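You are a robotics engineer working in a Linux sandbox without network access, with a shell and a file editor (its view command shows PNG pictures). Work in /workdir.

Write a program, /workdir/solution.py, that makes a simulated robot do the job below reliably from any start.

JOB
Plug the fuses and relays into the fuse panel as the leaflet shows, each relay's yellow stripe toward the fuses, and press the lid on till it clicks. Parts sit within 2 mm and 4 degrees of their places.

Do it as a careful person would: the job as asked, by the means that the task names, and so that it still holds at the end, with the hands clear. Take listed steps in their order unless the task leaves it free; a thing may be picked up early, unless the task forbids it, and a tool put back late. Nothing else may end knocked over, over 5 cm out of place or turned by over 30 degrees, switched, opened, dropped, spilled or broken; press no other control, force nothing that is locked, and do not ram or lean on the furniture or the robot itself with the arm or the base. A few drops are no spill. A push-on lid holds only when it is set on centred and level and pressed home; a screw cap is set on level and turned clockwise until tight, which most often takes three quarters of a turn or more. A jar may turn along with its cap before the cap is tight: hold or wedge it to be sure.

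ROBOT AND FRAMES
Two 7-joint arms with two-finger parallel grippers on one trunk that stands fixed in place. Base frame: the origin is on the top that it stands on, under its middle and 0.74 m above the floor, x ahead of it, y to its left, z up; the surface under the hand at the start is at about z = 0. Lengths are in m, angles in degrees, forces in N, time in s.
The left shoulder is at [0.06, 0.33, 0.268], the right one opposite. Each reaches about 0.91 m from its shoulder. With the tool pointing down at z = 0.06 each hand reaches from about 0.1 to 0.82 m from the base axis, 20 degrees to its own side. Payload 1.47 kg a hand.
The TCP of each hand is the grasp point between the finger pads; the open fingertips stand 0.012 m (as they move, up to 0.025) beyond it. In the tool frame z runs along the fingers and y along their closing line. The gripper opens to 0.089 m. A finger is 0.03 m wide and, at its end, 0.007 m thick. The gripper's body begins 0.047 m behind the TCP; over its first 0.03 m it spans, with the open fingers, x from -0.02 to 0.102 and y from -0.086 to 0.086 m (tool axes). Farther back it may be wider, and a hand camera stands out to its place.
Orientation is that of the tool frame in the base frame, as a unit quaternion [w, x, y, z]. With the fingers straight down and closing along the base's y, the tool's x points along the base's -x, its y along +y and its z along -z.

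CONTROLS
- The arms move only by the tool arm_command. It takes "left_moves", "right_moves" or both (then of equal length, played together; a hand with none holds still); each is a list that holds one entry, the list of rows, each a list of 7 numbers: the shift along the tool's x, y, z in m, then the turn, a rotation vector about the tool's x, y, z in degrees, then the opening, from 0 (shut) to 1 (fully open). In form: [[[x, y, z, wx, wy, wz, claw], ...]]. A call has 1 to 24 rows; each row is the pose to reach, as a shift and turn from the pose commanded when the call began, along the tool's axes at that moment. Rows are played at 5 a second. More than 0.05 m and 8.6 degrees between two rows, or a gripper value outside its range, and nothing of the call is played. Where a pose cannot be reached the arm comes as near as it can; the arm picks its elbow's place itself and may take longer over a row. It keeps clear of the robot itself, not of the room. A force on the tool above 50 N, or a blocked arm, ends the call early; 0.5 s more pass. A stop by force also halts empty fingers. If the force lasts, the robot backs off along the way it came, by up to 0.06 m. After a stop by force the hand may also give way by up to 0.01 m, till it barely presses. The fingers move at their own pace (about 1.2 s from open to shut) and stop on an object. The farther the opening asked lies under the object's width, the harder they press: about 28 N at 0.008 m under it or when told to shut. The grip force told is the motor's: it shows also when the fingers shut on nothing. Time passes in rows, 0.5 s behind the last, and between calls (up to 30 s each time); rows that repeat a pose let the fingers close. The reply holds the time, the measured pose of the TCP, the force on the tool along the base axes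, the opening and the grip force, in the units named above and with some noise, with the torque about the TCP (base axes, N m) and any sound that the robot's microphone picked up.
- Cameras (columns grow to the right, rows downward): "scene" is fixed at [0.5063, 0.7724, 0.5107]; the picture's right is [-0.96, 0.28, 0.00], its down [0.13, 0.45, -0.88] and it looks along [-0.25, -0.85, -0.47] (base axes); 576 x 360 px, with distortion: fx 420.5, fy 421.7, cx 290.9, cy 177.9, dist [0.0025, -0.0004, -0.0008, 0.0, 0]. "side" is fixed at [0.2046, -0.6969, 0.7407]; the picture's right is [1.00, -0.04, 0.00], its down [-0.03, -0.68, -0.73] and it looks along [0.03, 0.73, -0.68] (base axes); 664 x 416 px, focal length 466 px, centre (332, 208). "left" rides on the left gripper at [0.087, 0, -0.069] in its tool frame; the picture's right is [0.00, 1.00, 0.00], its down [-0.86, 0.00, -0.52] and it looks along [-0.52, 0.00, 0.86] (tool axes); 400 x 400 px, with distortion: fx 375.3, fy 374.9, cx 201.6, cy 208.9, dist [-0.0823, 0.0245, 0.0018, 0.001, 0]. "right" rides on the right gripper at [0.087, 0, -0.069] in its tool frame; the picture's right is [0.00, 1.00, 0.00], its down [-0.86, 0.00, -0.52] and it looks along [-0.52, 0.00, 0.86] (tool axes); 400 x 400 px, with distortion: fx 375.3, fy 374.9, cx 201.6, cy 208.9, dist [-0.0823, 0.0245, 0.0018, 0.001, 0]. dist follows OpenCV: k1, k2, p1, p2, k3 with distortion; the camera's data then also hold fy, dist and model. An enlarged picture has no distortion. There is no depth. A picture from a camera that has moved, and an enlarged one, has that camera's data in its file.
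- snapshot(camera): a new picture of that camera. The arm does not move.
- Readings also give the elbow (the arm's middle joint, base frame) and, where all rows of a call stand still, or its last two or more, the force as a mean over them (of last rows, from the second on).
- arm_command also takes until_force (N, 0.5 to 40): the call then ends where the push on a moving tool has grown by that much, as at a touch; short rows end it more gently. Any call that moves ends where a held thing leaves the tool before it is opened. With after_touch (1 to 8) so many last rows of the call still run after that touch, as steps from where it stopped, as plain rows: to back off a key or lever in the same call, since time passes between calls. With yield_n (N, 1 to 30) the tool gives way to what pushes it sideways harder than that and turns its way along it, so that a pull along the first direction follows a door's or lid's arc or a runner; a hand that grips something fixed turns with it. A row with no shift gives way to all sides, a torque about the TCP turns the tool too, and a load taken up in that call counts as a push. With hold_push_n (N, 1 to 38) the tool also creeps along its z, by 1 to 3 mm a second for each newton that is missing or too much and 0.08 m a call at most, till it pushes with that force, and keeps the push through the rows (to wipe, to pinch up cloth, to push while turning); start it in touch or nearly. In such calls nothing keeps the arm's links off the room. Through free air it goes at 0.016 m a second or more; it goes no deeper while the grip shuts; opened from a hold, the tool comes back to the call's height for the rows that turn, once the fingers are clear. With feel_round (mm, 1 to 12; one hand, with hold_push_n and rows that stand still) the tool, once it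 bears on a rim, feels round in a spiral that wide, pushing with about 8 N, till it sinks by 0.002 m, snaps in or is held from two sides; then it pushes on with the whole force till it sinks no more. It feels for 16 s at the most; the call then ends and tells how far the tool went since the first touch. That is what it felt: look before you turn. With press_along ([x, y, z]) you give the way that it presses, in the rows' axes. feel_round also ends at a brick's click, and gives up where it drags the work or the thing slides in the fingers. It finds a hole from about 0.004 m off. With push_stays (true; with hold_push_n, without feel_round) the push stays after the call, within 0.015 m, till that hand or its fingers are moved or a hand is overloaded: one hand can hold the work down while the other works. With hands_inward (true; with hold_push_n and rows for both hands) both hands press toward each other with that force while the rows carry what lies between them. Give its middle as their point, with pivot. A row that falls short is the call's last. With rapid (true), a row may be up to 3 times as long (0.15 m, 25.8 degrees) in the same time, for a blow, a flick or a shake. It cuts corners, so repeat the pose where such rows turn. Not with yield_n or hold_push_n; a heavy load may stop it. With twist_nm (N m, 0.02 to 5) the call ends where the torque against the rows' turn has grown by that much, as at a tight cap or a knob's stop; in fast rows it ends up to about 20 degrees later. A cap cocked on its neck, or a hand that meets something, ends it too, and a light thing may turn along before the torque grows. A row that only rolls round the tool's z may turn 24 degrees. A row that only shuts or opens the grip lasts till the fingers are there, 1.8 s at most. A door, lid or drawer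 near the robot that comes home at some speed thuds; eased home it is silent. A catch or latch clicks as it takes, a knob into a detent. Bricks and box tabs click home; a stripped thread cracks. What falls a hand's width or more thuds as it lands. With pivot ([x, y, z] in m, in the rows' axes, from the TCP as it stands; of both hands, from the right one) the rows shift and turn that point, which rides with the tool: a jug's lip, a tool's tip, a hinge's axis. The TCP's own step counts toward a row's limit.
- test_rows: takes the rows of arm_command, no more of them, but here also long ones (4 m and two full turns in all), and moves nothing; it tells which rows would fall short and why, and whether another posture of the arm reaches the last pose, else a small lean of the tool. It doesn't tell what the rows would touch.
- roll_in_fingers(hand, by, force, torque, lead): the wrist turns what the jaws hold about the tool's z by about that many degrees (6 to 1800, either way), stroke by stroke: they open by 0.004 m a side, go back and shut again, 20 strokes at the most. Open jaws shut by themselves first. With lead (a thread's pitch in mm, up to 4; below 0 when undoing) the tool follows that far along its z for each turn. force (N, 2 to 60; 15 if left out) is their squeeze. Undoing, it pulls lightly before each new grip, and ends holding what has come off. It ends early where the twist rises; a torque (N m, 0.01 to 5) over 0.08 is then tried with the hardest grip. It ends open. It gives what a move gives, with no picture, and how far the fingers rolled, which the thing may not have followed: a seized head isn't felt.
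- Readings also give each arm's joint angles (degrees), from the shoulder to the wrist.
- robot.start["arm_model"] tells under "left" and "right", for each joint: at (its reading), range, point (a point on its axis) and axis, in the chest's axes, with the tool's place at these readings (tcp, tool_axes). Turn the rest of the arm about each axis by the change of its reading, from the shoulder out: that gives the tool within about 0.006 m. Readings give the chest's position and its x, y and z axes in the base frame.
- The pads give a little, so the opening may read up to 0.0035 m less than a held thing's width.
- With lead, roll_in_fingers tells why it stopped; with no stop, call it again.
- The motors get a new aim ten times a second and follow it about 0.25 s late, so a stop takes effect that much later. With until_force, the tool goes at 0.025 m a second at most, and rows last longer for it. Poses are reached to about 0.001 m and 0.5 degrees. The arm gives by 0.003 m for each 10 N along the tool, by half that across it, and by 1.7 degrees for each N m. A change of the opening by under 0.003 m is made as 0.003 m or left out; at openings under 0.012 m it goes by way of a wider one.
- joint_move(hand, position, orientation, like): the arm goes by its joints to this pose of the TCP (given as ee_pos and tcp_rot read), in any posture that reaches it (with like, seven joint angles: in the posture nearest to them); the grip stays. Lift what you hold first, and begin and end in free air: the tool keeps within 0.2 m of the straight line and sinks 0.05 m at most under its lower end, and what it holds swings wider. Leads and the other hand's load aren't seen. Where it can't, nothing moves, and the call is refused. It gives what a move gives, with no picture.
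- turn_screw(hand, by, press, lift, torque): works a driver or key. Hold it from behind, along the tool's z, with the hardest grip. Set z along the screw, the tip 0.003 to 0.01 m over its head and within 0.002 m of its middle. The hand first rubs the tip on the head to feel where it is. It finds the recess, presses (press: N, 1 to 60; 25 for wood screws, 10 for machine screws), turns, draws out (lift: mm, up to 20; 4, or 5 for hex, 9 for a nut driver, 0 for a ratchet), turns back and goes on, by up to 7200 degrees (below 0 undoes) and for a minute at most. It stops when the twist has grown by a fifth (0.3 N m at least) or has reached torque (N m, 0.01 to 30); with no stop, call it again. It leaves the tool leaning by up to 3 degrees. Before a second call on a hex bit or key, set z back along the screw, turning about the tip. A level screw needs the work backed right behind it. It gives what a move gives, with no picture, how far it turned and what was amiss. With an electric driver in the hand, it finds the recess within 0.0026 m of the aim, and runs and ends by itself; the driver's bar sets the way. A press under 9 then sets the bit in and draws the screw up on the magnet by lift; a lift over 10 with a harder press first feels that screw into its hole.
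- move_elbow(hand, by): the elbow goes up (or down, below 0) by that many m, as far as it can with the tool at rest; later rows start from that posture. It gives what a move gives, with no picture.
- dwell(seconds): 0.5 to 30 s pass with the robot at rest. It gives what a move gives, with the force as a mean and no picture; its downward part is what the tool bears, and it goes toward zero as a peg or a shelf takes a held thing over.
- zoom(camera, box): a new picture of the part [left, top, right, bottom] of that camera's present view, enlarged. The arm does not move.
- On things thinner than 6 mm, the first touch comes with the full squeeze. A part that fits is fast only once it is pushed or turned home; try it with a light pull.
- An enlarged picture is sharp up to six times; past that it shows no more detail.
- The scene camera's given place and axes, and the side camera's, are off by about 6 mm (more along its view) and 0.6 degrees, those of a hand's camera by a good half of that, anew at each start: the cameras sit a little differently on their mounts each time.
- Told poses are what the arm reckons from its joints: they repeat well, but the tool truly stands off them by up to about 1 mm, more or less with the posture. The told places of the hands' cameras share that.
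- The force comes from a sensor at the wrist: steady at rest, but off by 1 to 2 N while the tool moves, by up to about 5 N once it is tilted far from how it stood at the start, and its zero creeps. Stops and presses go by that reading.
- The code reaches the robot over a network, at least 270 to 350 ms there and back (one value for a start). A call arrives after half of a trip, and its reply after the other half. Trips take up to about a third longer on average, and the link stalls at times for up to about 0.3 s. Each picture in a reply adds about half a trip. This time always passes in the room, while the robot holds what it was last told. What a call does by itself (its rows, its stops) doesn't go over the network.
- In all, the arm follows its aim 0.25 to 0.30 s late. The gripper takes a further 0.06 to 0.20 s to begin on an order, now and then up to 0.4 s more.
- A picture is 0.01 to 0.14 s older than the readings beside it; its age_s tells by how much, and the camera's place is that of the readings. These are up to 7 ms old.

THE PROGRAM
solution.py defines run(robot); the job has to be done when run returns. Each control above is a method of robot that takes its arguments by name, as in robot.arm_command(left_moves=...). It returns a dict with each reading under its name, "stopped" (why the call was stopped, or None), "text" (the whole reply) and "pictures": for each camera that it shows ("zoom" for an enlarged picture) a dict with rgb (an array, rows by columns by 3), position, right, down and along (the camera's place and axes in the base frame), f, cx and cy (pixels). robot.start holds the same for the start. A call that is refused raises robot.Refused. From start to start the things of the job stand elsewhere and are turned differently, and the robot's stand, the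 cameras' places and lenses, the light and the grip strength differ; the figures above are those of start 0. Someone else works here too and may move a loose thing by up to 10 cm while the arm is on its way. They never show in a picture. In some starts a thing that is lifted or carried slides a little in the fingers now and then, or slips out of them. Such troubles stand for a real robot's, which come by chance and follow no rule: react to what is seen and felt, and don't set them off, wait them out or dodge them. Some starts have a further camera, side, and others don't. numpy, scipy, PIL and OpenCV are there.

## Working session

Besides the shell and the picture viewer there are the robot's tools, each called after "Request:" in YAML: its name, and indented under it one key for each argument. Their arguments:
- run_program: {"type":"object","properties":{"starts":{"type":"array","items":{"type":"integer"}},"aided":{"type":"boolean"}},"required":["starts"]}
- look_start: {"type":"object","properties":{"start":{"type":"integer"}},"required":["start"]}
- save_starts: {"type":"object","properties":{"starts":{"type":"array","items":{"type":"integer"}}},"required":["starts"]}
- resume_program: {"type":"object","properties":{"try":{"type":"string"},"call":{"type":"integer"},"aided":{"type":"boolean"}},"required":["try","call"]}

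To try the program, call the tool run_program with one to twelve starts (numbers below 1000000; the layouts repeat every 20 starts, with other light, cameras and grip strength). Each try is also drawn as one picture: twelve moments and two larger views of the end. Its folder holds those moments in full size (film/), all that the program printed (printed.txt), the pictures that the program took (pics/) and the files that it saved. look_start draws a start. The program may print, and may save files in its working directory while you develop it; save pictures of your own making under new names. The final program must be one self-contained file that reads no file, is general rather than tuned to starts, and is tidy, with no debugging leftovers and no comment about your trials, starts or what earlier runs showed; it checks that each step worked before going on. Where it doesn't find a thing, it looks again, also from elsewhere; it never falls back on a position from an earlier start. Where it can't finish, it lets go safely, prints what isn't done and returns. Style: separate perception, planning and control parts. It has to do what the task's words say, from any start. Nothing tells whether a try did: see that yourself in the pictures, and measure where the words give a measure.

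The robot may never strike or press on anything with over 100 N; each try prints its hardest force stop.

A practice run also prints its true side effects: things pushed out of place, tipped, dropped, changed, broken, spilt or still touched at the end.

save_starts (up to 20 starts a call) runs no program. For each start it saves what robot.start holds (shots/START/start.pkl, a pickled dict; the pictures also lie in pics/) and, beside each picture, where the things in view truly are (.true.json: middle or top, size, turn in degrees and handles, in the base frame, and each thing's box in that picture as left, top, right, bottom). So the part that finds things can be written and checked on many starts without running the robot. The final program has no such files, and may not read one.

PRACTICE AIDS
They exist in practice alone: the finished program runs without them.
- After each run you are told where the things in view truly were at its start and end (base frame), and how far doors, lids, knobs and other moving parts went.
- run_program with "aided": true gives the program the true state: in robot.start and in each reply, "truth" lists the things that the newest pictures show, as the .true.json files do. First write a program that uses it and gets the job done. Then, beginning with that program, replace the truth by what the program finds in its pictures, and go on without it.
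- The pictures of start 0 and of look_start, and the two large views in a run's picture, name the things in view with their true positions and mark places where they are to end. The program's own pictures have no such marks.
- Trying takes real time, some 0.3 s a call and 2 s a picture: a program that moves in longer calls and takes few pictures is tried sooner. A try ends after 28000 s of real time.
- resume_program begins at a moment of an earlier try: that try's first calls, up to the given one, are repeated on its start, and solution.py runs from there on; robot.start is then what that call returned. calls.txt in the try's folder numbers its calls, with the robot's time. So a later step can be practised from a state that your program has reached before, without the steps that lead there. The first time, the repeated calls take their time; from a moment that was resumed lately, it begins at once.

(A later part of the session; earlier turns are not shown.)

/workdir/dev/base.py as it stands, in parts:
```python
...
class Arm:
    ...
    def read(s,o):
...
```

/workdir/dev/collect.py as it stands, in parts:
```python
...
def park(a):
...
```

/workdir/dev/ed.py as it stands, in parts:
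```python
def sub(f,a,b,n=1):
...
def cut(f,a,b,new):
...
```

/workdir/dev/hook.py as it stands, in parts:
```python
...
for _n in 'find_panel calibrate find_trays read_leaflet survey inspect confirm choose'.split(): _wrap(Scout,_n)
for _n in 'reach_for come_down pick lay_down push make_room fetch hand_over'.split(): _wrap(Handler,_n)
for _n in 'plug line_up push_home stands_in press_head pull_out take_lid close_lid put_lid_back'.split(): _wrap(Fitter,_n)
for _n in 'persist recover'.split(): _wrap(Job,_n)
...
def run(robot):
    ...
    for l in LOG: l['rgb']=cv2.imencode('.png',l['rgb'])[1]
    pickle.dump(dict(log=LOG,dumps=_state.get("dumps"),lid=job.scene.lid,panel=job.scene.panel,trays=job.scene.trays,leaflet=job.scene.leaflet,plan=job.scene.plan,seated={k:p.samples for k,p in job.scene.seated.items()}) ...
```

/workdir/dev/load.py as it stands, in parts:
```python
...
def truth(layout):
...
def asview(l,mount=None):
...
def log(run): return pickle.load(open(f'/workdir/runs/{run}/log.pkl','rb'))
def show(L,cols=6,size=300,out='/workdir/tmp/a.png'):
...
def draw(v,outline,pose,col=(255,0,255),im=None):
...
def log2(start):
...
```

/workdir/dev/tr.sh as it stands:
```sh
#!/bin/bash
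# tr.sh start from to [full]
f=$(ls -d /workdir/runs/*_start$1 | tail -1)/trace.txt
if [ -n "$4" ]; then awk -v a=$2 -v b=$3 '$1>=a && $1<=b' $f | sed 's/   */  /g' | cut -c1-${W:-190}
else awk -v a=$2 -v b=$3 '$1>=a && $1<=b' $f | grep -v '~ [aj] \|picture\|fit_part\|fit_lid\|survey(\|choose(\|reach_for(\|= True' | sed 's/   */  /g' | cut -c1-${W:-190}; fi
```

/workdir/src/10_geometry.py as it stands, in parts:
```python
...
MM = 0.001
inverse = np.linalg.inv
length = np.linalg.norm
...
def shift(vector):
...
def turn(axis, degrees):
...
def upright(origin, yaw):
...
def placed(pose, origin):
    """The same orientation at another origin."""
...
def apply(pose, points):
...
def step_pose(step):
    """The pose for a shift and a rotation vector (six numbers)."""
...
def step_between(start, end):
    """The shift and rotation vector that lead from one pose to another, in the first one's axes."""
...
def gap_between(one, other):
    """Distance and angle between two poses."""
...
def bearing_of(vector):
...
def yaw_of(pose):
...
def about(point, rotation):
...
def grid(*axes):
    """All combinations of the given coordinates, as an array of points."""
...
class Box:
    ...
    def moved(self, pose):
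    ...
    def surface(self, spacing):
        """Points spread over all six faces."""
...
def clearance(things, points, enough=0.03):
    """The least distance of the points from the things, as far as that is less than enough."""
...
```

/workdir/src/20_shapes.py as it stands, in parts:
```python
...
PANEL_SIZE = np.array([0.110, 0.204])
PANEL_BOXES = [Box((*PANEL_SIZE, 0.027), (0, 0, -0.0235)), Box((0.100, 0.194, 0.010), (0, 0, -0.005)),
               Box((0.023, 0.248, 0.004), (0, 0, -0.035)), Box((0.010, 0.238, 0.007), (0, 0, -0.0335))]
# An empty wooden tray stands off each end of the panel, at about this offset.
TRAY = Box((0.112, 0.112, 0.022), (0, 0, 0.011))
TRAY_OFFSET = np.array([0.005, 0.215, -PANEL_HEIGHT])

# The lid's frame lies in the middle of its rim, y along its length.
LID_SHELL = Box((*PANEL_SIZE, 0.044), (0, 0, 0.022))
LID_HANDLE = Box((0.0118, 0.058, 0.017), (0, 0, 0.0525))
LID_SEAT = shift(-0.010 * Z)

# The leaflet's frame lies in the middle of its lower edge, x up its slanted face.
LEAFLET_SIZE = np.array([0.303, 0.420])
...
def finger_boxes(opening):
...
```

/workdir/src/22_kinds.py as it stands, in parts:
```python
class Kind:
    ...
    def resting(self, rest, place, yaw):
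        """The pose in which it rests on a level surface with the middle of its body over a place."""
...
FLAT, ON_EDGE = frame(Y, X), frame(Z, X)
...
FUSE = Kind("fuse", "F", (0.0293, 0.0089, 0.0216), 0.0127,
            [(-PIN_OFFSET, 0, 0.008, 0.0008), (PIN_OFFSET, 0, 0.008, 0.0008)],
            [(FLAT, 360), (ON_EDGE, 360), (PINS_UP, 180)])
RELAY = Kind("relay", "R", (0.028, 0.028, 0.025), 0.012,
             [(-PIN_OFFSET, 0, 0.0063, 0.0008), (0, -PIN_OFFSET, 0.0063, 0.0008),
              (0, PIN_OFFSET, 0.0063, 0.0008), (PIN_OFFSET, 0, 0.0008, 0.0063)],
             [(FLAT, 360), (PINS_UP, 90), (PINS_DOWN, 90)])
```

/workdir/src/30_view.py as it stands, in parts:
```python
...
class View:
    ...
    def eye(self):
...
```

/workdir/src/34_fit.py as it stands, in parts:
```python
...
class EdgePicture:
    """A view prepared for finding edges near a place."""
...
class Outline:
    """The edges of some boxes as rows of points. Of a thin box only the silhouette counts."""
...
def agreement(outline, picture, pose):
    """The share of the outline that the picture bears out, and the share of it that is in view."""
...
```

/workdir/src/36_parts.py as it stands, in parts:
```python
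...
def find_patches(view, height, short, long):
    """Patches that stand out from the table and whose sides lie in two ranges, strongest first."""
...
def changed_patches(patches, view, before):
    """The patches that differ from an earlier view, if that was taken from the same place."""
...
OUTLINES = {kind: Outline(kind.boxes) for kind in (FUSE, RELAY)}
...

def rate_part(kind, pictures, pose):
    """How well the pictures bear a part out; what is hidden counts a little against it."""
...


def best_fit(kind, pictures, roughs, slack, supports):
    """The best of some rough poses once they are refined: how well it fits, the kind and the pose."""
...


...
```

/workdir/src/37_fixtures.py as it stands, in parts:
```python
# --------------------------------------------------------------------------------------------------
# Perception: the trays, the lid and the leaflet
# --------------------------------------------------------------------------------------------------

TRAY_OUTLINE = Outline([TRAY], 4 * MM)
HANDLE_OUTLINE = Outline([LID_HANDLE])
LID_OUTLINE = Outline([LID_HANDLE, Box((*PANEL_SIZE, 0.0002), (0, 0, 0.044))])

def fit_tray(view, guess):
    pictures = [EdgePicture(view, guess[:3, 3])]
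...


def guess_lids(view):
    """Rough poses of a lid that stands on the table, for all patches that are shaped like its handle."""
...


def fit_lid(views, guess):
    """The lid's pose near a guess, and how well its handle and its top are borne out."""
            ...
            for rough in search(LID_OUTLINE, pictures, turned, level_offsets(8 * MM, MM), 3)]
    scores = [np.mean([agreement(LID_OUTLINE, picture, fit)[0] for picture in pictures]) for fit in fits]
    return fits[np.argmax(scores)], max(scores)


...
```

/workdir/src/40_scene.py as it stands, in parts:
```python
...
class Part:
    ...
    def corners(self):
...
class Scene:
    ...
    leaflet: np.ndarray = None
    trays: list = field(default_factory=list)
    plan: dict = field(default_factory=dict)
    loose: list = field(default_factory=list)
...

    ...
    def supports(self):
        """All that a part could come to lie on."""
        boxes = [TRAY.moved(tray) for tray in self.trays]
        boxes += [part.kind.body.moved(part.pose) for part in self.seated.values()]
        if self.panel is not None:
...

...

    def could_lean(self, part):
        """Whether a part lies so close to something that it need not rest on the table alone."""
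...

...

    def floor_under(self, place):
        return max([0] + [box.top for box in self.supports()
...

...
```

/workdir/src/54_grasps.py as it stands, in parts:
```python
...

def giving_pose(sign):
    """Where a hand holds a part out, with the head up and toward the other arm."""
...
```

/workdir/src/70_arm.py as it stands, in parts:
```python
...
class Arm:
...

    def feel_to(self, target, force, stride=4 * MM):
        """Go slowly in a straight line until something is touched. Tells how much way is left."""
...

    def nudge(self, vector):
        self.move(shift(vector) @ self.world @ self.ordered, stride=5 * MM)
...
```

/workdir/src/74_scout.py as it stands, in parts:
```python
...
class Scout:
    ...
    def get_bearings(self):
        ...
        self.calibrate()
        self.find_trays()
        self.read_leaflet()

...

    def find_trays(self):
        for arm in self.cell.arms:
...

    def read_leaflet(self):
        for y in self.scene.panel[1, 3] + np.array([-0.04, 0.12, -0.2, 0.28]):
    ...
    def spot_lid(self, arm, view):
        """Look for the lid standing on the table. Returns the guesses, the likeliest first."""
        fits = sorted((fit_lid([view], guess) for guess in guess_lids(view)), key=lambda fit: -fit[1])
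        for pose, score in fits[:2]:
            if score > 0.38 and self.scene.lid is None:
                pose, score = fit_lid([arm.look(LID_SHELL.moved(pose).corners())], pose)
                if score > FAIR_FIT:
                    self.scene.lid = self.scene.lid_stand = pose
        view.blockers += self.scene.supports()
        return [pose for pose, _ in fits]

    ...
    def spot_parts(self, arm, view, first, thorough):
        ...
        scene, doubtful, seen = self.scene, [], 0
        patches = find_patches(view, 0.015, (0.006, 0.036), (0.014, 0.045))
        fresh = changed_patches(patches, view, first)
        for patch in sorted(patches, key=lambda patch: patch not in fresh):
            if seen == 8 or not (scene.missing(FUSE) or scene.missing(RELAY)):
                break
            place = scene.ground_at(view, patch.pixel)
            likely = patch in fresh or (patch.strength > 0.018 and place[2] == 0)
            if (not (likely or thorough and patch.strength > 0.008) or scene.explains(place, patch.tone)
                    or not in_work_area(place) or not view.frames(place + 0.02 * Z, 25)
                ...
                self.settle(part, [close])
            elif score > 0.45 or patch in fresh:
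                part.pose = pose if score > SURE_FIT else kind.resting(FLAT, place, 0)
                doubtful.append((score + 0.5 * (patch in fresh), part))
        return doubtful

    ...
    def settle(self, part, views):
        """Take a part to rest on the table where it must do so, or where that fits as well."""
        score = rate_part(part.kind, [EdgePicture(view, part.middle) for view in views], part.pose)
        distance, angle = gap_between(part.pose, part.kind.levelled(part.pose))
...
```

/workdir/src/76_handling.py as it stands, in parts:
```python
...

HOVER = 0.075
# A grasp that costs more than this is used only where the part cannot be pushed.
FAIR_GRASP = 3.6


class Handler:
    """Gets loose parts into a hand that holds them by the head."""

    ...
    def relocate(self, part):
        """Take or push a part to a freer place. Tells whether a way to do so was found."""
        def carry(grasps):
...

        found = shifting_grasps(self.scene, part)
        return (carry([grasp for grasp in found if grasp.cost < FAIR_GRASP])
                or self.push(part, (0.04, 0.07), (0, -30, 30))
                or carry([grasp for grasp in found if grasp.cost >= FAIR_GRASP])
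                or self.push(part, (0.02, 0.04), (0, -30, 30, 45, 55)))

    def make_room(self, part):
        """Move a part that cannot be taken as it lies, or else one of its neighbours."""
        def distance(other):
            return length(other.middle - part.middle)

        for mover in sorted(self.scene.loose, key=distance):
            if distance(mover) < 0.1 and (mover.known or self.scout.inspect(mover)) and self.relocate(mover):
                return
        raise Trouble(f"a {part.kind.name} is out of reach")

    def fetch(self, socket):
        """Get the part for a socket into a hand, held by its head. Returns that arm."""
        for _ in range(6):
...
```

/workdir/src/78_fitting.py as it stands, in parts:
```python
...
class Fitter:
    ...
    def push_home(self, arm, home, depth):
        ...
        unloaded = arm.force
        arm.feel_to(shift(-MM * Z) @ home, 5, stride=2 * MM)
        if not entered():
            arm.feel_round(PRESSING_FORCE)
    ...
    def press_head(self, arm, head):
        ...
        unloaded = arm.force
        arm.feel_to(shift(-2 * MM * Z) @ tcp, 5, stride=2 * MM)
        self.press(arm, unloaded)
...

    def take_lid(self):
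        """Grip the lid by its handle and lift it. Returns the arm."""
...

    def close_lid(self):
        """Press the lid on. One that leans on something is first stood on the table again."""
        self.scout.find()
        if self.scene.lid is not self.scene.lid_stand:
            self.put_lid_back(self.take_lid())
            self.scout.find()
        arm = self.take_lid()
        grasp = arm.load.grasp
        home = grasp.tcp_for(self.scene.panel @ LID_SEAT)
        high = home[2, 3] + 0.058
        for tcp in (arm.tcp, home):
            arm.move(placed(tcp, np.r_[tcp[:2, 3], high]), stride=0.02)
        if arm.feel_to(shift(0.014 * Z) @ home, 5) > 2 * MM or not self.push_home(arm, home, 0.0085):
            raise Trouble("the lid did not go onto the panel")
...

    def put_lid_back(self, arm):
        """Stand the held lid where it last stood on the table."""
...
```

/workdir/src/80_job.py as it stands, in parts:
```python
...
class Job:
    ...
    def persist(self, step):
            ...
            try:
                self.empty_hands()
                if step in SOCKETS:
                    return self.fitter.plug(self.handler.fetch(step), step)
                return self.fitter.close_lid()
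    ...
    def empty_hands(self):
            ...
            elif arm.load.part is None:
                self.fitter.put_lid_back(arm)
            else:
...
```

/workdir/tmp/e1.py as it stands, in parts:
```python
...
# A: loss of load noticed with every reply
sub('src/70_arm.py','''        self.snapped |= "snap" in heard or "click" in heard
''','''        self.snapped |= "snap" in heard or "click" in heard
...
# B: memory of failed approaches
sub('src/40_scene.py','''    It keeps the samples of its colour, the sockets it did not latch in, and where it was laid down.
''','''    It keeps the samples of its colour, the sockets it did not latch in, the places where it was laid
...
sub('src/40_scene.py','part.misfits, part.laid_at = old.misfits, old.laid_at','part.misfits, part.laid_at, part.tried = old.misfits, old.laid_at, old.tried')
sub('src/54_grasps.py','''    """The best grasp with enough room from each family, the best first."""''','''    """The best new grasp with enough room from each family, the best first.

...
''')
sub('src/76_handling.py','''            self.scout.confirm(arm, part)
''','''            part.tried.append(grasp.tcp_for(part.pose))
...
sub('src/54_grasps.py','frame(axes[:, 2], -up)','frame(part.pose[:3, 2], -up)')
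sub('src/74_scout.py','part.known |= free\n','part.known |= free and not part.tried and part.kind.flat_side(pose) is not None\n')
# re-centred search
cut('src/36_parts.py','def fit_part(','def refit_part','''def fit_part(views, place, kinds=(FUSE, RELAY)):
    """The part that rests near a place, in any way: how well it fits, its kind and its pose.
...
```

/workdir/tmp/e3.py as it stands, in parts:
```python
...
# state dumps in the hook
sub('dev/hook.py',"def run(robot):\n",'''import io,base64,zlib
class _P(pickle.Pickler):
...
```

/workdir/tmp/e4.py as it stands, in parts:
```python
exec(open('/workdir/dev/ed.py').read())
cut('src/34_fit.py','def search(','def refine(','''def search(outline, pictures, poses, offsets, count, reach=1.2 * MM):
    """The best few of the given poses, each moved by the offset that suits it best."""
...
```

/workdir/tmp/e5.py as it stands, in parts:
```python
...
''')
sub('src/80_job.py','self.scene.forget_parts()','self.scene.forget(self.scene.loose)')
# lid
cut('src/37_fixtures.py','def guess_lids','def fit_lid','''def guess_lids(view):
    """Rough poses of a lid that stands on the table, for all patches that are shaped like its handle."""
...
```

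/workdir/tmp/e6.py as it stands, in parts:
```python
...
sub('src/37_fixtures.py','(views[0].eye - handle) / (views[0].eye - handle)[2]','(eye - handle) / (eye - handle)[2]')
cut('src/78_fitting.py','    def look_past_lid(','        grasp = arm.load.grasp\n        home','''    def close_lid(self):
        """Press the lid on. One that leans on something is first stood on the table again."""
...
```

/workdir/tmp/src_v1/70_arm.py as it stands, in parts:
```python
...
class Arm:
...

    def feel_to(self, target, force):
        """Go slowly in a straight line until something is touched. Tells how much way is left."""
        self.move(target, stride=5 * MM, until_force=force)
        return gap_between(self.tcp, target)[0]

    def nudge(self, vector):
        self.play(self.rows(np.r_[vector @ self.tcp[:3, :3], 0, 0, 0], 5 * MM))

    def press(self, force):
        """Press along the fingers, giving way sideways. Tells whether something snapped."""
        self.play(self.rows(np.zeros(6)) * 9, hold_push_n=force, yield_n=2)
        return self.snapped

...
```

View /workdir/runs/020_start15/film.png

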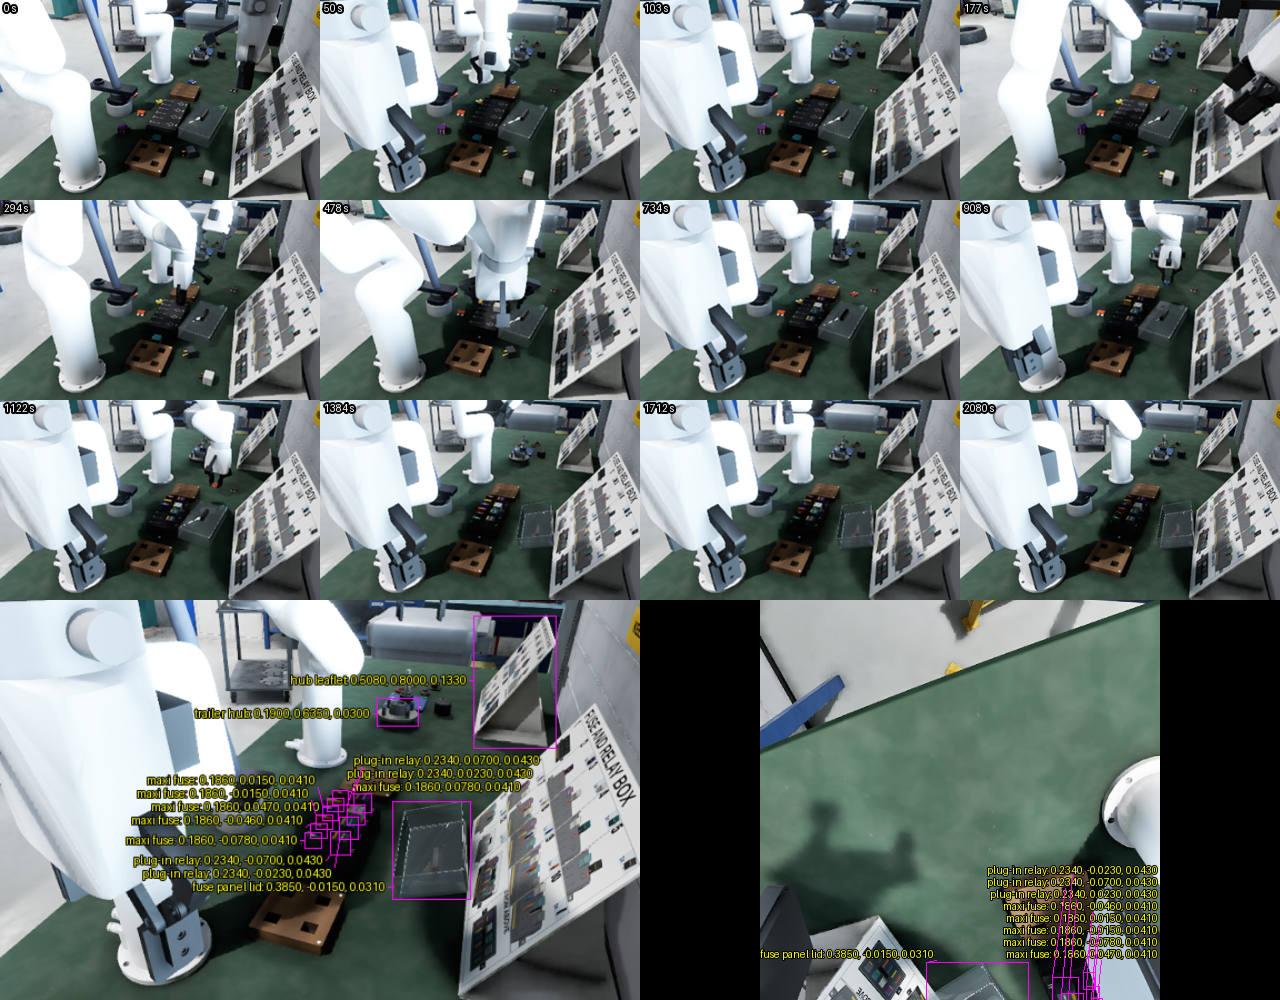

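```bash
cd /workdir && for r in runs/01[0-8]_start* runs/020*; do [ -f $r/trace.txt ] || continue; a=$(grep -c " take_lid()" $r/trace.txt); b=$(grep -c "lid slipped" $r/printed.txt); c=$(grep -c "lid share" $r/printed.txt); p=$(grep -c "\(fuse\|relay\) slipped" $r/printed.txt); d=$(grep -c "forced drop" $r/printed.txt); k=$(grep -c " pick(.*[^]]\])$" $r/trace.txt); echo $a $((b-c)) $((p-d+c)) $k; done | awk '{a+=$1;b+=$2;p+=$3;k+=$4;n++} END{print n,"tries; lid lifts",a,"natural lid slips",b,"part slips",p,"picks",k}'; grep -l "lid slipped" runs/01[0-7]*/printed.txt; W=150 dev/tr.sh 21 759 763 full; W=150 dev/tr.sh 9 749 751 full
```

```text
45 tries; lid lifts 47 natural lid slips 2 part slips 6 picks 1261
 759 1608.1  ~ a right [410.9, -76.5, 179.4] F[-0.1, 0.5, 0.8] o33.9  
 759 1608.1  come_down(right, P[413.0, -75.9, 69.9][123.0, -131.3, 0.0])
 760 1609.4  ~ a right [412.9, -76.4, 119.8] F[-0.1, 0.5, 0.9] o33.9  
 761 1613.0  ~ a right [412.6, -76.8, 68.8] F[-0.1, 0.4, 0.5] o33.6 {'until_force': 5} 
 761 1613.0  = True
 762 1614.8  ~ a right [412.3, -76.9, 69.3] F[-0.1, 0.4, 0.6] o12.0  
 762 1614.8  = right
 763 1616.8  ~ a right [412.2, -76.9, 154.9] F[0.0, 0.6, 0.8] o0.0  ['stopped in row 5 (right hand): the held thing left the tool; the commanded pose 
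 763 1616.8  !! close_lid: the lid slipped out of the right hand
 763 1616.8  recover()
 749 1668.7  ~ a right [333.2, -33.5, 101.7] F[0.1, 0.9, -0.7] o34.0 {'until_force': 5} 
 749 1668.7  = True
 750 1670.5  ~ a right [332.9, -33.6, 101.5] F[0.1, 0.9, -0.5] o12.0  
 750 1670.5  = right
 750 1670.5  put_lid_back(right)
 751 1672.0  ~ a right [332.7, -33.8, 154.0] F[0.2, 0.8, -1.2] o0.0  ['stopped in row 3 (right hand): the held thing left the tool; the commanded pose
 751 1672.0  !! put_lid_back: the lid slipped out of the right hand
 751 1672.0  !! close_lid: the lid slipped out of the right hand
 751 1672.0  recover()
```

```bash
cd /workdir && nproc && cat > tmp/t61.py <<'E'
exec(open('/workdir/dev/load.py').read())
F={}
for f in sorted(glob.glob('/workdir/runs/01[2-9]_*/log.pkl')):
    try: D=pickle.load(open(f,'rb'))
    except Exception as e: continue
    if isinstance(D,dict) and D.get('leaflet') is not None and len(D['trays'])==2: F.setdefault(int(f.split('start')[1].split('/')[0])%20,[]).append((D['panel'],D['trays'],D['leaflet']))
print(sorted((k,len(v)) for k,v in F.items())); pickle.dump(F,open('/workdir/tmp/fixtures.pkl','wb'))
print([t for t in truth(3)][:3])
for k in F: print(k,[np.round(step_between(F[k][0][0],t)*[1e3,1e3,1e3,1,1,1])[[0,1,5]].tolist() for t in F[k][0][1]],end='; ')
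E
python3 tmp/t61.py
```

```text
2
[(0, 2), (1, 2), (2, 1), (3, 1), (4, 2), (5, 2), (6, 2), (7, 1), (8, 2), (9, 1), (10, 2), (11, 1), (12, 1), (13, 1), (14, 1), (15, 1), (16, 1), (17, 2), (18, 1), (19, 1)]
[{'name': 'maxi fuse', 'centre': [0.146, -0.037, 0.004], 'size': [0.009, 0.029, 0.034], 'yaw': 126.0, 'tilt': 90, 'foot_top_z': [0.0, 0.009]}, {'name': 'maxi fuse', 'centre': [0.146, 0.161, 0.004], 'size': [0.009, 0.029, 0.034], 'yaw': -72.0, 'tilt': 90, 'foot_top_z': [0.0, 0.009]}, {'name': 'maxi fuse', 'centre': [0.232, 0.179, 0.004], 'size': [0.009, 0.029, 0.034], 'yaw': -4.0, 'tilt': 90, 'foot_top_z': [0.0, 0.009]}]
10 [[5.0, 217.0, -0.0], [5.0, -215.0, 0.0]]; 17 [[4.0, 217.0, 0.0], [4.0, -216.0, -0.0]]; 6 [[6.0, 219.0, 0.0], [5.0, -215.0, -0.0]]; 0 [[4.0, 213.0, 0.0], [4.0, -215.0, -0.0]]; 1 [[4.0, 213.0, 0.0], [5.0, -216.0, 0.0]]; 4 [[4.0, 213.0, -0.0], [6.0, -216.0, 0.0]]; 5 [[5.0, 217.0, 0.0], [6.0, -216.0, -0.0]]; 8 [[5.0, 213.0, 0.0], [5.0, -216.0, -0.0]]; 2 [[5.0, 214.0, -0.0], [5.0, -215.0, 0.0]]; 3 [[5.0, 214.0, -0.0], [5.0, -215.0, 0.0]]; 7 [[6.0, 213.0, -0.0], [4.0, -214.0, 0.0]]; 9 [[6.0, 196.0, -0.0], [6.0, -216.0, 0.0]]; 12 [[6.0, 214.0, 0.0], [4.0, -215.0, -0.0]]; 15 [[4.0, 213.0, 0.0], [4.0, -216.0, -0.0]]; 11 [[4.0, 216.0, 0.0], [5.0, -215.0, 0.0]]; 13 [[6.0, 212.0, -0.0], [2.0, -212.0, 0.0]]; 14 [[4.0, 213.0, -0.0], [4.0, -214.0, 0.0]]; 16 [[4.0, 212.0, 0.0], [4.0, -216.0, -0.0]]; 18 [[6.0, 214.0, -0.0], [4.0, -215.0, 0.0]]; 19 [[5.0, 217.0, -0.0], [4.0, -213.0, 0.0]]; 
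```

```bash
cd /workdir && cat > dev/plans.py <<'E'
exec(open('/workdir/dev/load.py').read())
from collections import Counter
class R:
    class Refused(Exception): pass
FIX=pickle.load(open('/workdir/tmp/fixtures.pkl','rb'))
def job_of(lay,seat=True):
    rb=R(); rb.start=pickle.load(open(f'/workdir/shots/{lay}/start.pkl','rb')); job=Job(rb); sc=job.scene
    sc.panel,_,sc.leaflet=FIX[lay][0]
    if 'trays' in sc.__dict__: sc.trays=[sc.panel@shift(TRAY_OFFSET*[1,s,1]) for s in(1,-1)]
    T=truth(lay); t=[t for t in T if 'lid' in t['name']][0]
    sc.lid=sc.lid_stand=upright((*t['centre'][:2],0),t['yaw']+90)
    parts=[]
    for t in T:
        kind={'maxi fuse':FUSE,'plug-in relay':RELAY}.get(t['name'])
        if kind is None: continue
        d=apply(turn(Z,t['yaw']+180),X); pose=kind.resting(FLAT,np.r_[t['centre'][:2],0]-d*kind.pin_length/2,t['yaw']+180-bearing_of(FLAT[:3,2]))
        q=Part(kind,pose,known=True,level=True); q.z=t['centre'][2]; q.tilt=t['tilt']; parts.append(q)
    return job,parts
def okfor(job,q): return lambda g:any(a.reaches(g.tcp_for(q.pose)) and a.reaches(shift(g.shove)@g.tcp_for(q.pose)) for a in job.cell.arms)
def options(job,q):
    sc=job.scene; ok=okfor(job,q)
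    if any(map(ok,giving_grasps(sc,q))): return 'give',None
    g=next(filter(ok,shifting_grasps(sc,q)),None)
    if g is not None and g.cost<FAIR_GRASP: return 'shift',g
    h=next(filter(ok,shoves(sc,q,(0.04,0.07),(0,-30,30))),None)
    if h is not None: return 'shove',h
    if g is not None: return 'poor',g
    h=next(filter(ok,shoves(sc,q,(0.02,0.04),(0,-30,30,45,55))),None)
    return ('NONE',None) if h is None else ('short',h)
E
cat > tmp/t62.py <<'E'
exec(open('/workdir/dev/plans.py').read())
rng=np.random.default_rng(0)
for lay in range(int(sys.argv[1]),20,2):
    job,parts=job_of(lay); sc=job.scene
    if len(parts)!=10: print(lay,'only',len(parts))
    for q in parts:
        sc.seated={n:Part(RELAY,sc.socket(n)) for n in ('R1','R2','R3','R4')} if q.kind is FUSE else {n:Part(RELAY,sc.socket(n)) for n in ('R1','R2','R3')}
        sc.loose=[p for p in parts if q.kind is RELAY or p.kind is FUSE]
        p0=q.pose; o=options(job,q)[0]
        if o=='give': continue
        C=Counter([o])
        if o!='shift' or options(job,q)[1].cost>2:
          for k in range(5):
            q.pose=about(q.middle,upright(np.r_[rng.normal(0,1e-3,2),0],rng.normal(0,2)))@p0; C[options(job,q)[0]]+=1; q.pose=p0
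        if set(C)!={'shift'}: print(lay,q.kind.name,np.round(q.middle*1e3),'relpanel',np.round((q.middle-sc.panel[:3,3])*1e3)[:2],'z',q.z,q.tilt,dict(C),flush=True)
E
(time python3 tmp/t62.py 0 > tmp/o1.txt) 2>&1 | grep real & python3 tmp/t62.py 1 > tmp/o2.txt; wait; sort -n tmp/o1.txt tmp/o2.txt
```

```text
real	4m36.916s
2 fuse [97. -2.  4.] relpanel [-213.   98.] z 0.004 90 {'shove': 6}
3 fuse [336. -13.   4.] relpanel [ 26. 137.] z 0.005 92 {'shift': 4, 'short': 1, 'shove': 1}
5 fuse [ 296. -122.    4.] relpanel [  36. -122.] z 0.006 82 {'shove': 6}
5 fuse [284. 123.   4.] relpanel [ 24. 123.] z 0.008 90 {'shove': 6}
9 relay [ 291. -185.   14.] relpanel [ -20. -134.] z 0.018 105 {'shift': 5, 'shove': 1}
12 fuse [ 330. -183.    4.] relpanel [  19. -134.] z 0.008 104 {'shove': 6}
15 fuse [93. -6.  4.] relpanel [-117.   -7.] z 0.004 90 {'shove': 6}
```

```bash
cd /workdir && cat > tmp/t63.py <<'E'
exec(open('/workdir/dev/plans.py').read())
job,parts=job_of(3); sc=job.scene
sc.seated={n:Part(RELAY,sc.socket(n)) for n in ('R1','R2','R3','R4')}
sc.loose=[p for p in parts if p.kind is FUSE]; q=sc.loose[3]; print(q.middle,sc.panel[:3,3])
for v in ([331.5,-22.1,5.5,81.5,-21.9,-24.3],):
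    q.pose=step_pose(np.array(v)*[MM,MM,MM,1,1,1])
    for dy in (0,-2,-4):
        sc.trays[0]=sc.panel@shift(TRAY_OFFSET+[0,dy*MM,0])
        t=time.time(); o,g=options(job,q); print(dy,o,g and (round(g.cost,1),g.width,g.opening,g.shove,np.round(step_between(np.eye(4),g.tcp_for(q.pose)),3)),round(time.time()-t,1))
E
python3 tmp/t63.py; grep -h "fit_part(\[v[0-9]*,v\|refit" runs/020_start3/trace.txt | awk '$1>=244 && $1<=272' | sed 's/   */ /g' | cut -c1-200
```

```text
[ 0.336 -0.013  0.004] [ 0.311 -0.15   0.037]
0 shift (np.float64(2.6), np.float64(0.029324379761526076), np.float64(0.035324379761526074), array([0., 0., 0.]), array([  0.333,  -0.019,   0.026, -90.078, 155.839,   0.   ])) 1.0
-2 short (np.float64(-0.8), 0, 0, array([0.02, 0.  , 0.  ]), array([  0.299,  -0.013,   0.03 ,   0.   , 180.   ,  -0.   ])) 3.6
-4 short (np.float64(-0.4), 0, 0, array([0.02, 0.  , 0.  ]), array([  0.299,  -0.013,   0.03 ,   0.   , 180.   ,  -0.   ])) 3.3
 244 514.7 fit_part([v61,v62], [0.335, -0.011, 0.0], [33]) = [0.8697,fuse,P[331.5, -22.1, 5.5][81.5, -21.9, -24.3]]
 248 528.6 refit_part([v63], fuse, P[331.5, -22.1, 5.5][81.5, -21.9, -24.3], False) = [0.8622,P[333.1, -22.8, 5.2][81.2, -24.0, -26.0]]
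 258 548.8 fit_part([v64,v65], [0.36, -0.014, 0.0], [33]) = [0.8871,fuse,P[350.1, -21.8, 4.5][84.9, -18.6, -19.6]]
 258 548.8 refit_part([v64,v65], fuse, P[350.1, -21.8, 4.5][84.9, -18.6, -19.6]) = [0.8752,P[350.1, -21.9, 4.5][88.5, -19.3, -19.3]]
 262 560.2 refit_part([v66], fuse, P[350.1, -21.9, 4.5][88.5, -19.3, -19.3], True) = [0.9359,P[350.5, -22.0, 4.2][88.4, -20.0, -20.0]]
 272 586.3 fit_part([v67,v68], [0.376, -0.012, 0.0], [33]) = [0.9075,fuse,P[366.5, -21.2, 5.0][85.1, -13.8, -16.0]]
 272 586.3 refit_part([v67,v68], fuse, P[366.5, -21.2, 5.0][85.1, -13.8, -16.0]) = [0.8856,P[366.5, -21.1, 4.8][89.1, -14.6, -14.7]]
```

```bash
cd /workdir && cat > tmp/t64.py <<'E'
exec(open('/workdir/dev/load.py').read())
out=[]
for run in ('016_start49','017_start66','017_start53','016_start43','017_start59','017_start56'):
    D=log2(run); L=[l for l in D['log'] if 'find_trays' in l['tag']]
    for l,s in list(zip(L,(1,-1)))[:1+(run=='017_start53')]:
        v=asview(l); im=draw(v,TRAY_OUTLINE,D['panel']@shift(TRAY_OFFSET*[1,s,1])); out.append((im,run))
show(out[:6],3,400)
E
python3 tmp/t64.py
```

```text
(no output)
```

View /workdir/tmp/a.png

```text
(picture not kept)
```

```bash
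cd /workdir && python3 - <<'E'
import sys; sys.path.insert(0,'dev')
from ed import *
# trays as part of the panel's shape
cut('src/20_shapes.py','# An empty wooden tray','# The lid\'s frame','''# An empty wooden holder is screwed down off each end of the panel.
PANEL_BOXES += [Box((0.112, 0.115, 0.022), (0.005, 0.215, -0.026)), Box((0.112, 0.112, 0.022), (0.005, -0.215, -0.026))]

''')
f='src/37_fixtures.py'
sub(f,'Perception: the trays, the lid','Perception: the lid')
sub(f,'TRAY_OUTLINE = Outline([TRAY], 4 * MM)\n','')
cut(f,'def fit_tray','def guess_lids','')
f='src/40_scene.py'
sub(f,'    trays: list = field(default_factory=list)\n','')
sub(f,'''        boxes = [TRAY.moved(tray) for tray in self.trays]
        boxes += [part''','''        boxes = [part''')
f='src/74_scout.py'
sub(f,'        self.find_trays()\n','')
cut(f,'    def find_trays','    def read_leaflet','')
sub('dev/hook.py','find_trays ','')
sub('dev/hook.py','trays=job.scene.trays,','trays=[],')

# one rating for parts and the lid
cut('src/36_parts.py','def rate_part','def best_fit','')
s=open('src/34_fit.py').read().rstrip('\n')+'''


def rate(outline, pictures, pose):
    """How well the pictures bear an outline out; what is hidden counts a little against it."""
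    rates, shares = np.array([agreement(outline, picture, pose) for picture in pictures]).T
    return rates @ shares / max(shares.sum(), 0.7)
'''
open('src/34_fit.py','w').write(s)
sub('src/36_parts.py','rate_part(kind,','rate(OUTLINES[kind],',0)
sub('src/74_scout.py','rate_part(part.kind,','rate(OUTLINES[part.kind],',0)
f='src/37_fixtures.py'
sub(f,'''    scores = [np.mean([agreement(LID_OUTLINE, picture, fit)[0] for picture in pictures]) for fit in fits]
    return fits[np.argmax(scores)], max(scores)
''','''    return best_lid(pictures, fits)
''',0)
sub(f,'def fit_lid(','''def best_lid(pictures, poses):
    return max(((pose, rate(LID_OUTLINE, pictures, pose)) for pose in poses), key=lambda fit: fit[1])


def fit_lid(''')
E
grep -n "TRAY\|tray\|rate_part" src/*.py
cat > tmp/t65.py <<'E'
exec(open('/workdir/dev/load.py').read())
A=[];B=[]
for f in sorted(glob.glob('/workdir/runs/01[67]_*/log.pkl')):
    run=f.split('/')[-2]; D=log2(run); t=[t for t in truth(int(run.split('start')[1])) if 'lid' in t['name']][0]
    lid=upright((*t['centre'][:2],0),t['yaw']+90)
    L=[l for l in D['log'] if l['ctx'][-1:]==['take_lid']]
    if L:
        v=asview(L[0]); v.blockers=[b.moved(tcp) for tcp,o in L[0]['hands'] for b in finger_boxes(o)]
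        p,s=fit_lid([v],lid); B.append((round(s,2),round(agreement(LID_OUTLINE,EdgePicture(v,p[:3,3]+0.05*Z),p)[1],2)))
print(sorted(B))
E
python3 tmp/t65.py; grep -B1 "fit_lid(" runs/0[12][06789]_start*/trace.txt | grep -A1 zoom | grep fit_lid | awk -F, '{s=$NF+0; if(s>0.45&&s<0.72) print}' | sed 's/-.*= / /; s/:.*= / /' | cut -c1-100
```

```text
[(np.float64(0.65), np.float64(0.74)), (np.float64(0.67), np.float64(0.82)), (np.float64(0.76), np.float64(0.69)), (np.float64(0.76), np.float64(0.8)), (np.float64(0.76), np.float64(0.81)), (np.float64(0.77), np.float64(0.81)), (np.float64(0.78), np.float64(0.69)), (np.float64(0.79), np.float64(0.73)), (np.float64(0.8), np.float64(0.72)), (np.float64(0.82), np.float64(0.8)), (np.float64(0.86), np.float64(0.69)), (np.float64(0.87), np.float64(0.69)), (np.float64(0.87), np.float64(0.69)), (np.float64(0.87), np.float64(0.69)), (np.float64(0.87), np.float64(0.69)), (np.float64(0.88), np.float64(0.8)), (np.float64(0.9), np.float64(0.81)), (np.float64(0.92), np.float64(0.81))]
runs/016_start42/trace.txt: 540 1183.9       fit_lid([v106], P[435.9, 4.6,  [P[435.8, 4.7, -1.7][-0.
runs/016_start49/trace.txt:  72  135.7         fit_lid([v21], P[444.6,  [P[444.9, -33.5, -0.2][-0.1,
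runs/016_start55/trace.txt:  65  140.1         fit_lid([v19], P[336.6, 2.4,  [P[336.6, 1.8, -0.5][-0
runs/016_start55/trace.txt: 364  807.5         fit_lid([v76], P[336.9, 2.2,  [P[336.9, 1.6, -0.5][-0
runs/017_start51/trace.txt: 613 1327.3       fit_lid([v134], P[439.7, 90.8,  [P[440.0, 92.6, -1.8][0
runs/018_start54/trace.txt: 892 1963.3       fit_lid([v253], P[439.8,  [P[439.5, -137.2, -1.4][0.1, 
runs/020_start15/trace.txt: 726 1533.9       fit_lid([v151], P[517.6, 65.5,  [P[518.4, 58.6, 0.1][-0
runs/020_start15/trace.txt: 798 1719.9       fit_lid([v178], P[517.6, 65.3,  [P[517.9, 61.8, -0.3][0
runs/020_start15/trace.txt: 858 1867.3       fit_lid([v200], P[517.7, 64.3,  [P[518.3, 60.9, -0.1][0
runs/020_start15/trace.txt: 929 2060.1       fit_lid([v226], P[517.5, 59.5,  [P[518.1, 62.6, -0.1][0
runs/020_start54/trace.txt: 677 1430.3       fit_lid([v155], P[321.0,  [P[321.0, -133.2, 0.3][-0.0, 
runs/020_start54/trace.txt: 685 1453.5       fit_lid([v158], P[316.5,  [P[316.0, -137.2, 33.8][-5.8,
runs/020_start9/trace.txt: 738 1638.1       fit_lid([v194], P[321.2,  [P[320.8, -41.0, 0.2][-0.0, 0.
runs/020_start9/trace.txt: 756 1682.5       fit_lid([v199], P[321.9,  [P[321.7, -36.0, 0.2][-0.0, 0.
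```

```bash
cd /workdir && python3 - <<'E'
import sys; sys.path.insert(0,'dev')
from ed import *
# ---- the lid: plausibility, new stands
sub('src/20_shapes.py','LID_SEAT = shift(-0.010 * Z)\n','LID_SEAT = shift(-0.010 * Z)\nLID_SURFACE = LID_SHELL.surface(0.01)\n')
f='src/40_scene.py'
sub(f,'''    def could_lean(''','''    def without_lid(self):
        return replace(self, lid=None)

    def could_lean(''')
f='src/74_scout.py'
cut(f,'        fits = sorted((fit_lid([view]','        view.blockers += self.scene.supports()','''        fits = sorted((fit_lid([view], guess) for guess in guess_lids(view)), key=lambda fit: -fit[1])
        for pose, score in fits[:2]:
            has_room = clearance(self.scene.fixtures(), apply(pose, LID_SURFACE)) > -0.012
            if score > 0.38 and has_room and self.scene.lid is None:
                pose, score = fit_lid([arm.look(LID_SHELL.moved(pose).corners())], pose)
                if score > FAIR_FIT:
                    self.scene.lid = self.scene.lid_stand = pose
''')
sub('src/54_grasps.py','''def giving_pose(''','''def lid_stands(scene, grasp, away_from):
    """Free places for the lid that leave room round a point, the nearest first."""
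    obstacles = scene.without_lid().obstacles()
    spots = grid(np.arange(0.2, 0.51, 0.02), np.arange(-0.36, 0.37, 0.02), [0]).reshape(-1, 3)
    stands = [upright(spot, yaw) for spot in spots for yaw in (yaw_of(scene.lid), 0)]
    for stand in sorted(stands, key=lambda stand: gap_between(stand, scene.lid)[0]):
        if (LID_SHELL.moved(stand).distance(away_from) > 0.09
                and clearance(obstacles, apply(stand, LID_SURFACE)) > 0.012
                and room_to_reach(obstacles, grasp.tcp_for(stand), grasp.opening) > 8 * MM):
            yield stand


def giving_pose(''')
# move lid handling into the Handler
f='src/78_fitting.py'
s=open(f).read()
i=s.index('    def take_lid'); j=s.index('    def close_lid'); k=s.index('    def put_lid_back')
open(f,'w').write(s[:i]+s[j:k].rstrip('\n')+'\n')
cut(f,'    def close_lid','        grasp = arm.load.grasp\n        home','''    def close_lid(self):
        arm = self.handler.take_lid()
''')
sub(f,'''        high = home[2, 3] + 0.058
        for tcp in (arm.tcp, home):
            arm.move(placed(tcp, np.r_[tcp[:2, 3], high]), stride=0.02)
''','''        self.handler.carry_lid(arm, home)
''')
sub(f,'''        arm.feel_to(shift(-MM * Z) @ home, 5, stride=2 * MM)
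''','''        arm.move(shift(-MM * Z) @ home, stride=MM, until_force=5)
''')
sub(f,"arm.feel_to(shift(-2 * MM * Z) @ tcp, 5, stride=2 * MM)","arm.move(shift(-2 * MM * Z) @ tcp, stride=MM, until_force=5)")
f='src/76_handling.py'
sub(f,'''    """Gets loose parts into a hand that holds them by the head."""''','''    """Moves loose things about, and gets parts into a hand that holds them by the head."""''')
sub(f,'HOVER = 0.075\n','HOVER = 0.075\n# The lid is carried with its rim this high, clear of the plugged parts.\nLID_HEIGHT = 0.08\n')
cut(f,'        found = shifting_grasps','    def fetch','''        found = shifting_grasps(self.scene, part)
        return (carry([grasp for grasp in found if grasp.cost < FAIR_GRASP])
                or self.push(part, (0.04, 0.07), (0, -30, 30))
                or carry([grasp for grasp in found if grasp.cost >= FAIR_GRASP])
                or self.clear_lid_from(part)
                or self.push(part, (0.02, 0.04), (0, -30, 30, 45, 55)))

    def make_room(self, part):
        """Move a part that cannot be taken as it lies, or else what is in its way."""
        def distance(other):
            return length(other.middle - part.middle)

        for mover in sorted(self.scene.loose, key=distance):
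            if distance(mover) < 0.1 and (mover.known or self.scout.inspect(mover)) and self.relocate(mover):
                return
        raise Trouble(f"a {part.kind.name} is out of reach")

''')
sub(f,'''        """Take or push a part to a freer place. Tells whether a way to do so was found."""''','''        """Take or push a part to a freer place, or take the lid away from it. Tells whether anything moved."""''')
s=open(f).read().rstrip('\n')+'''

    def lid_holds(self, goal):
        """The arms and grasps that can take the lid from where it is to a goal."""
        obstacles = self.scene.without_lid().fixtures()
        for arm, grasp in itertools.product(self.cell.arms_for(self.scene.lid[:3, 3]), lid_grasps()):
            tcp = grasp.tcp_for(self.scene.lid)
            if (arm.reaches(tcp) and arm.reaches(grasp.tcp_for(goal))
                    and room_to_reach(obstacles, tcp, grasp.opening) > 5 * MM):
                yield arm, grasp

    def take_lid(self, goal):
        """Grip the lid by its handle with an arm that can take it to a goal. Returns the arm."""
        scene = self.scene
        for arm, grasp in self.lid_holds(goal):
            self.cell.park(self.cell.other(arm))
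            if self.cell.travel(arm, grasp.tcp_for(scene.lid) @ shift(-0.11 * Z)):
                break
        else:
            raise Trouble("the lid is out of reach")
        view = self.scout.look_at_lid(arm, LID_SHELL.moved(scene.lid).corners())
        scene.lid, score = fit_lid([view], scene.lid)
        if score < 0.45:
            raise Trouble("the lid is not where it was seen")
        arm.grip(grasp.opening)
        if not self.come_down(arm, grasp.tcp_for(scene.lid)):
            raise Trouble("the lid is out of reach")
        grasp.in_hand = inverse(arm.tcp) @ scene.lid
        grasp.in_hand[1, 3] = 0
        self.close_on(arm, Load(grasp))
        return arm

    def carry_lid(self, arm, goal):
        """Lift the held lid and take it over a goal. Returns the tool's pose with the lid at the goal."""
        grasp = arm.load.grasp
        lid = arm.tcp @ grasp.in_hand
        lift = LID_HEIGHT - apply(lid, LID_SURFACE)[:, 2].min()
        for pose in (shift(max(lift, 0) * Z) @ lid, placed(goal, np.r_[goal[:2, 3], LID_HEIGHT])):
            arm.move(grasp.tcp_for(pose), stride=0.02)
        return grasp.tcp_for(goal)

    def stand_lid(self, arm):
        """Stand the held lid on its place on the table."""
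        self.scene.lid = None
        arm.feel_to(shift(-5 * MM * Z) @ self.carry_lid(arm, self.scene.lid_stand), 4)
        self.let_go(arm)

    def right_lid(self):
        """Stand the lid on the table again if it has come to lean on something."""
        self.scout.find()
        if self.scene.lid is not self.scene.lid_stand:
            self.stand_lid(self.take_lid(self.scene.lid_stand))
            self.scout.find()

    def clear_lid_from(self, part):
        """Stand the lid elsewhere if it hems a part in. Tells whether that was done."""
        if LID_SHELL.moved(self.scene.lid).distance(part.middle) > 0.07:
            return False
        stands = itertools.islice(lid_stands(self.scene, part.middle), 12)
        stand = next((stand for stand in stands if any(self.lid_holds(stand))), None)
        if stand is not None:
            arm = self.take_lid(stand)
            self.scene.lid_stand = stand
            self.stand_lid(arm)
        return stand is not None
'''
open(f,'w').write(s)
sub('src/54_grasps.py','def lid_stands(scene, grasp, away_from):','def lid_stands(scene, away_from):')
sub('src/54_grasps.py','room_to_reach(obstacles, grasp.tcp_for(stand), grasp.opening) > 8 * MM):','all(room_to_reach(obstacles, grasp.tcp_for(stand), grasp.opening) > 8 * MM\n                        for grasp in lid_grasps())):')
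f='src/78_fitting.py'
cut(f,'    def close_lid','        if arm.feel_to(shift(0.014','''    def close_lid(self):
        seat = self.scene.panel @ LID_SEAT
        arm = self.handler.take_lid(seat)
        home = self.handler.carry_lid(arm, seat)
''')
f='src/80_job.py'
sub(f,'self.fitter.put_lid_back(arm)','self.handler.stand_lid(arm)')
sub(f,'''                self.empty_hands()
                if step in''','''                self.empty_hands()
                self.handler.right_lid()
                if step in''')
# ---- a touch counts only if it comes again
f='src/70_arm.py'
cut(f,'    def feel_to','    def nudge','''    def feel_to(self, target, force):
        """Go slowly in a straight line until something is touched. Tells how much way is left.

        The force reads off while the arm moves, so an early stop counts only if it comes again.
        """
        for _ in range(2):
            self.move(target, 4 * MM, until_force=force)
            if not self.stopped or self.is_at(target, 8 * MM, 5):
                break
        return gap_between(self.tcp, target)[0]

''')
# ---- order of the search
f='src/74_scout.py'
sub(f,'''        patches = find_patches(view, 0.015, (0.006, 0.036), (0.014, 0.045))
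        fresh = changed_patches(patches, view, first)
        for patch in sorted(patches, key=lambda patch: patch not in fresh):
            if seen == 8 or not (scene.missing(FUSE) or scene.missing(RELAY)):
                break
            place = scene.ground_at(view, patch.pixel)
''','''        patches = find_patches(view, 0.015, (0.006, 0.036), (0.014, 0.045))
        fresh = changed_patches(patches, view, first)
        places = {patch: scene.ground_at(view, patch.pixel) for patch in patches}
        for patch in sorted(patches, key=lambda patch: (scene.is_on_panel(places[patch]), patch not in fresh)):
            if seen == 8 or not (scene.missing(FUSE) or scene.missing(RELAY)):
                break
            place = places[patch]
''')
sub(f,'''            elif score > 0.45 or patch in fresh:
                part.pose = pose if score > SURE_FIT else kind.resting(FLAT, place, 0)
                doubtful.append((score + 0.5 * (patch in fresh), part))
''','''            elif score > 0.45 or patch in fresh:
                part.pose = pose if score > SURE_FIT else kind.resting(FLAT, place, 0)
                doubtful.append((score + 0.5 * (patch in fresh) - 0.3 * scene.is_on_panel(place), part))
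''')
sub('src/40_scene.py','''    def floor_under(''','''    def is_on_panel(self, place):
        return bool((abs(apply(inverse(self.panel), place)[:2]) < PANEL_SIZE / 2).all())

    def floor_under(''')
sub('dev/hook.py',"'reach_for come_down pick lay_down push make_room fetch hand_over'","'reach_for come_down pick lay_down push make_room fetch hand_over take_lid stand_lid clear_lid_from'")
sub('dev/hook.py',"pull_out take_lid close_lid put_lid_back","pull_out close_lid")
E
sed -n '/    def survey/,/    def spot_lid/p' src/74_scout.py; sed -n '/    def close_lid/,$p' src/78_fitting.py
```

```text
    def survey(self):
        """Look for all that is missing: first from above, then from other sides.

        The first views from above are kept, to tell later on where something has changed.
        """
        scene = self.scene
        spots = sorted(SURVEY_SPOTS, key=lambda spot: length(spot - scene.panel[:3, 3] - 0.1 * X))
        rounds = [overhead_views] + [functools.partial(slanted_views, heading=heading) for heading in (180, 90, -90)]
        for views in rounds:
            doubtful = []
            for number, spot in enumerate(spots):
                if self.cell.time() > PATIENCE:
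                    raise Trouble("it has taken too long")
                if scene.knows(FUSE, RELAY) and len(self.first_views) == len(spots):
                    return
                arm = self.cell.aim_either(views(spot))
                view = arm and self.cell.look(arm)
                first = self.first_views.setdefault(number, view)
                if view is not None:
                    handles = self.spot_lid(arm, view) if scene.lid is None else []
                    doubtful += self.spot_parts(arm, view, first, thorough=views is not overhead_views)
                    if scene.lid is None and scene.lid_stand is not None:
                        self.spot_leaning_lid(view, handles)
            self.clear_up(doubtful)

    def spot_lid(self, arm, view):
    def close_lid(self):
        seat = self.scene.panel @ LID_SEAT
        arm = self.handler.take_lid(seat)
        home = self.handler.carry_lid(arm, seat)
        if arm.feel_to(shift(0.014 * Z) @ home, 5) > 2 * MM or not self.push_home(arm, home, 0.0085):
            raise Trouble("the lid did not go onto the panel")
        self.handler.let_go(arm)
```

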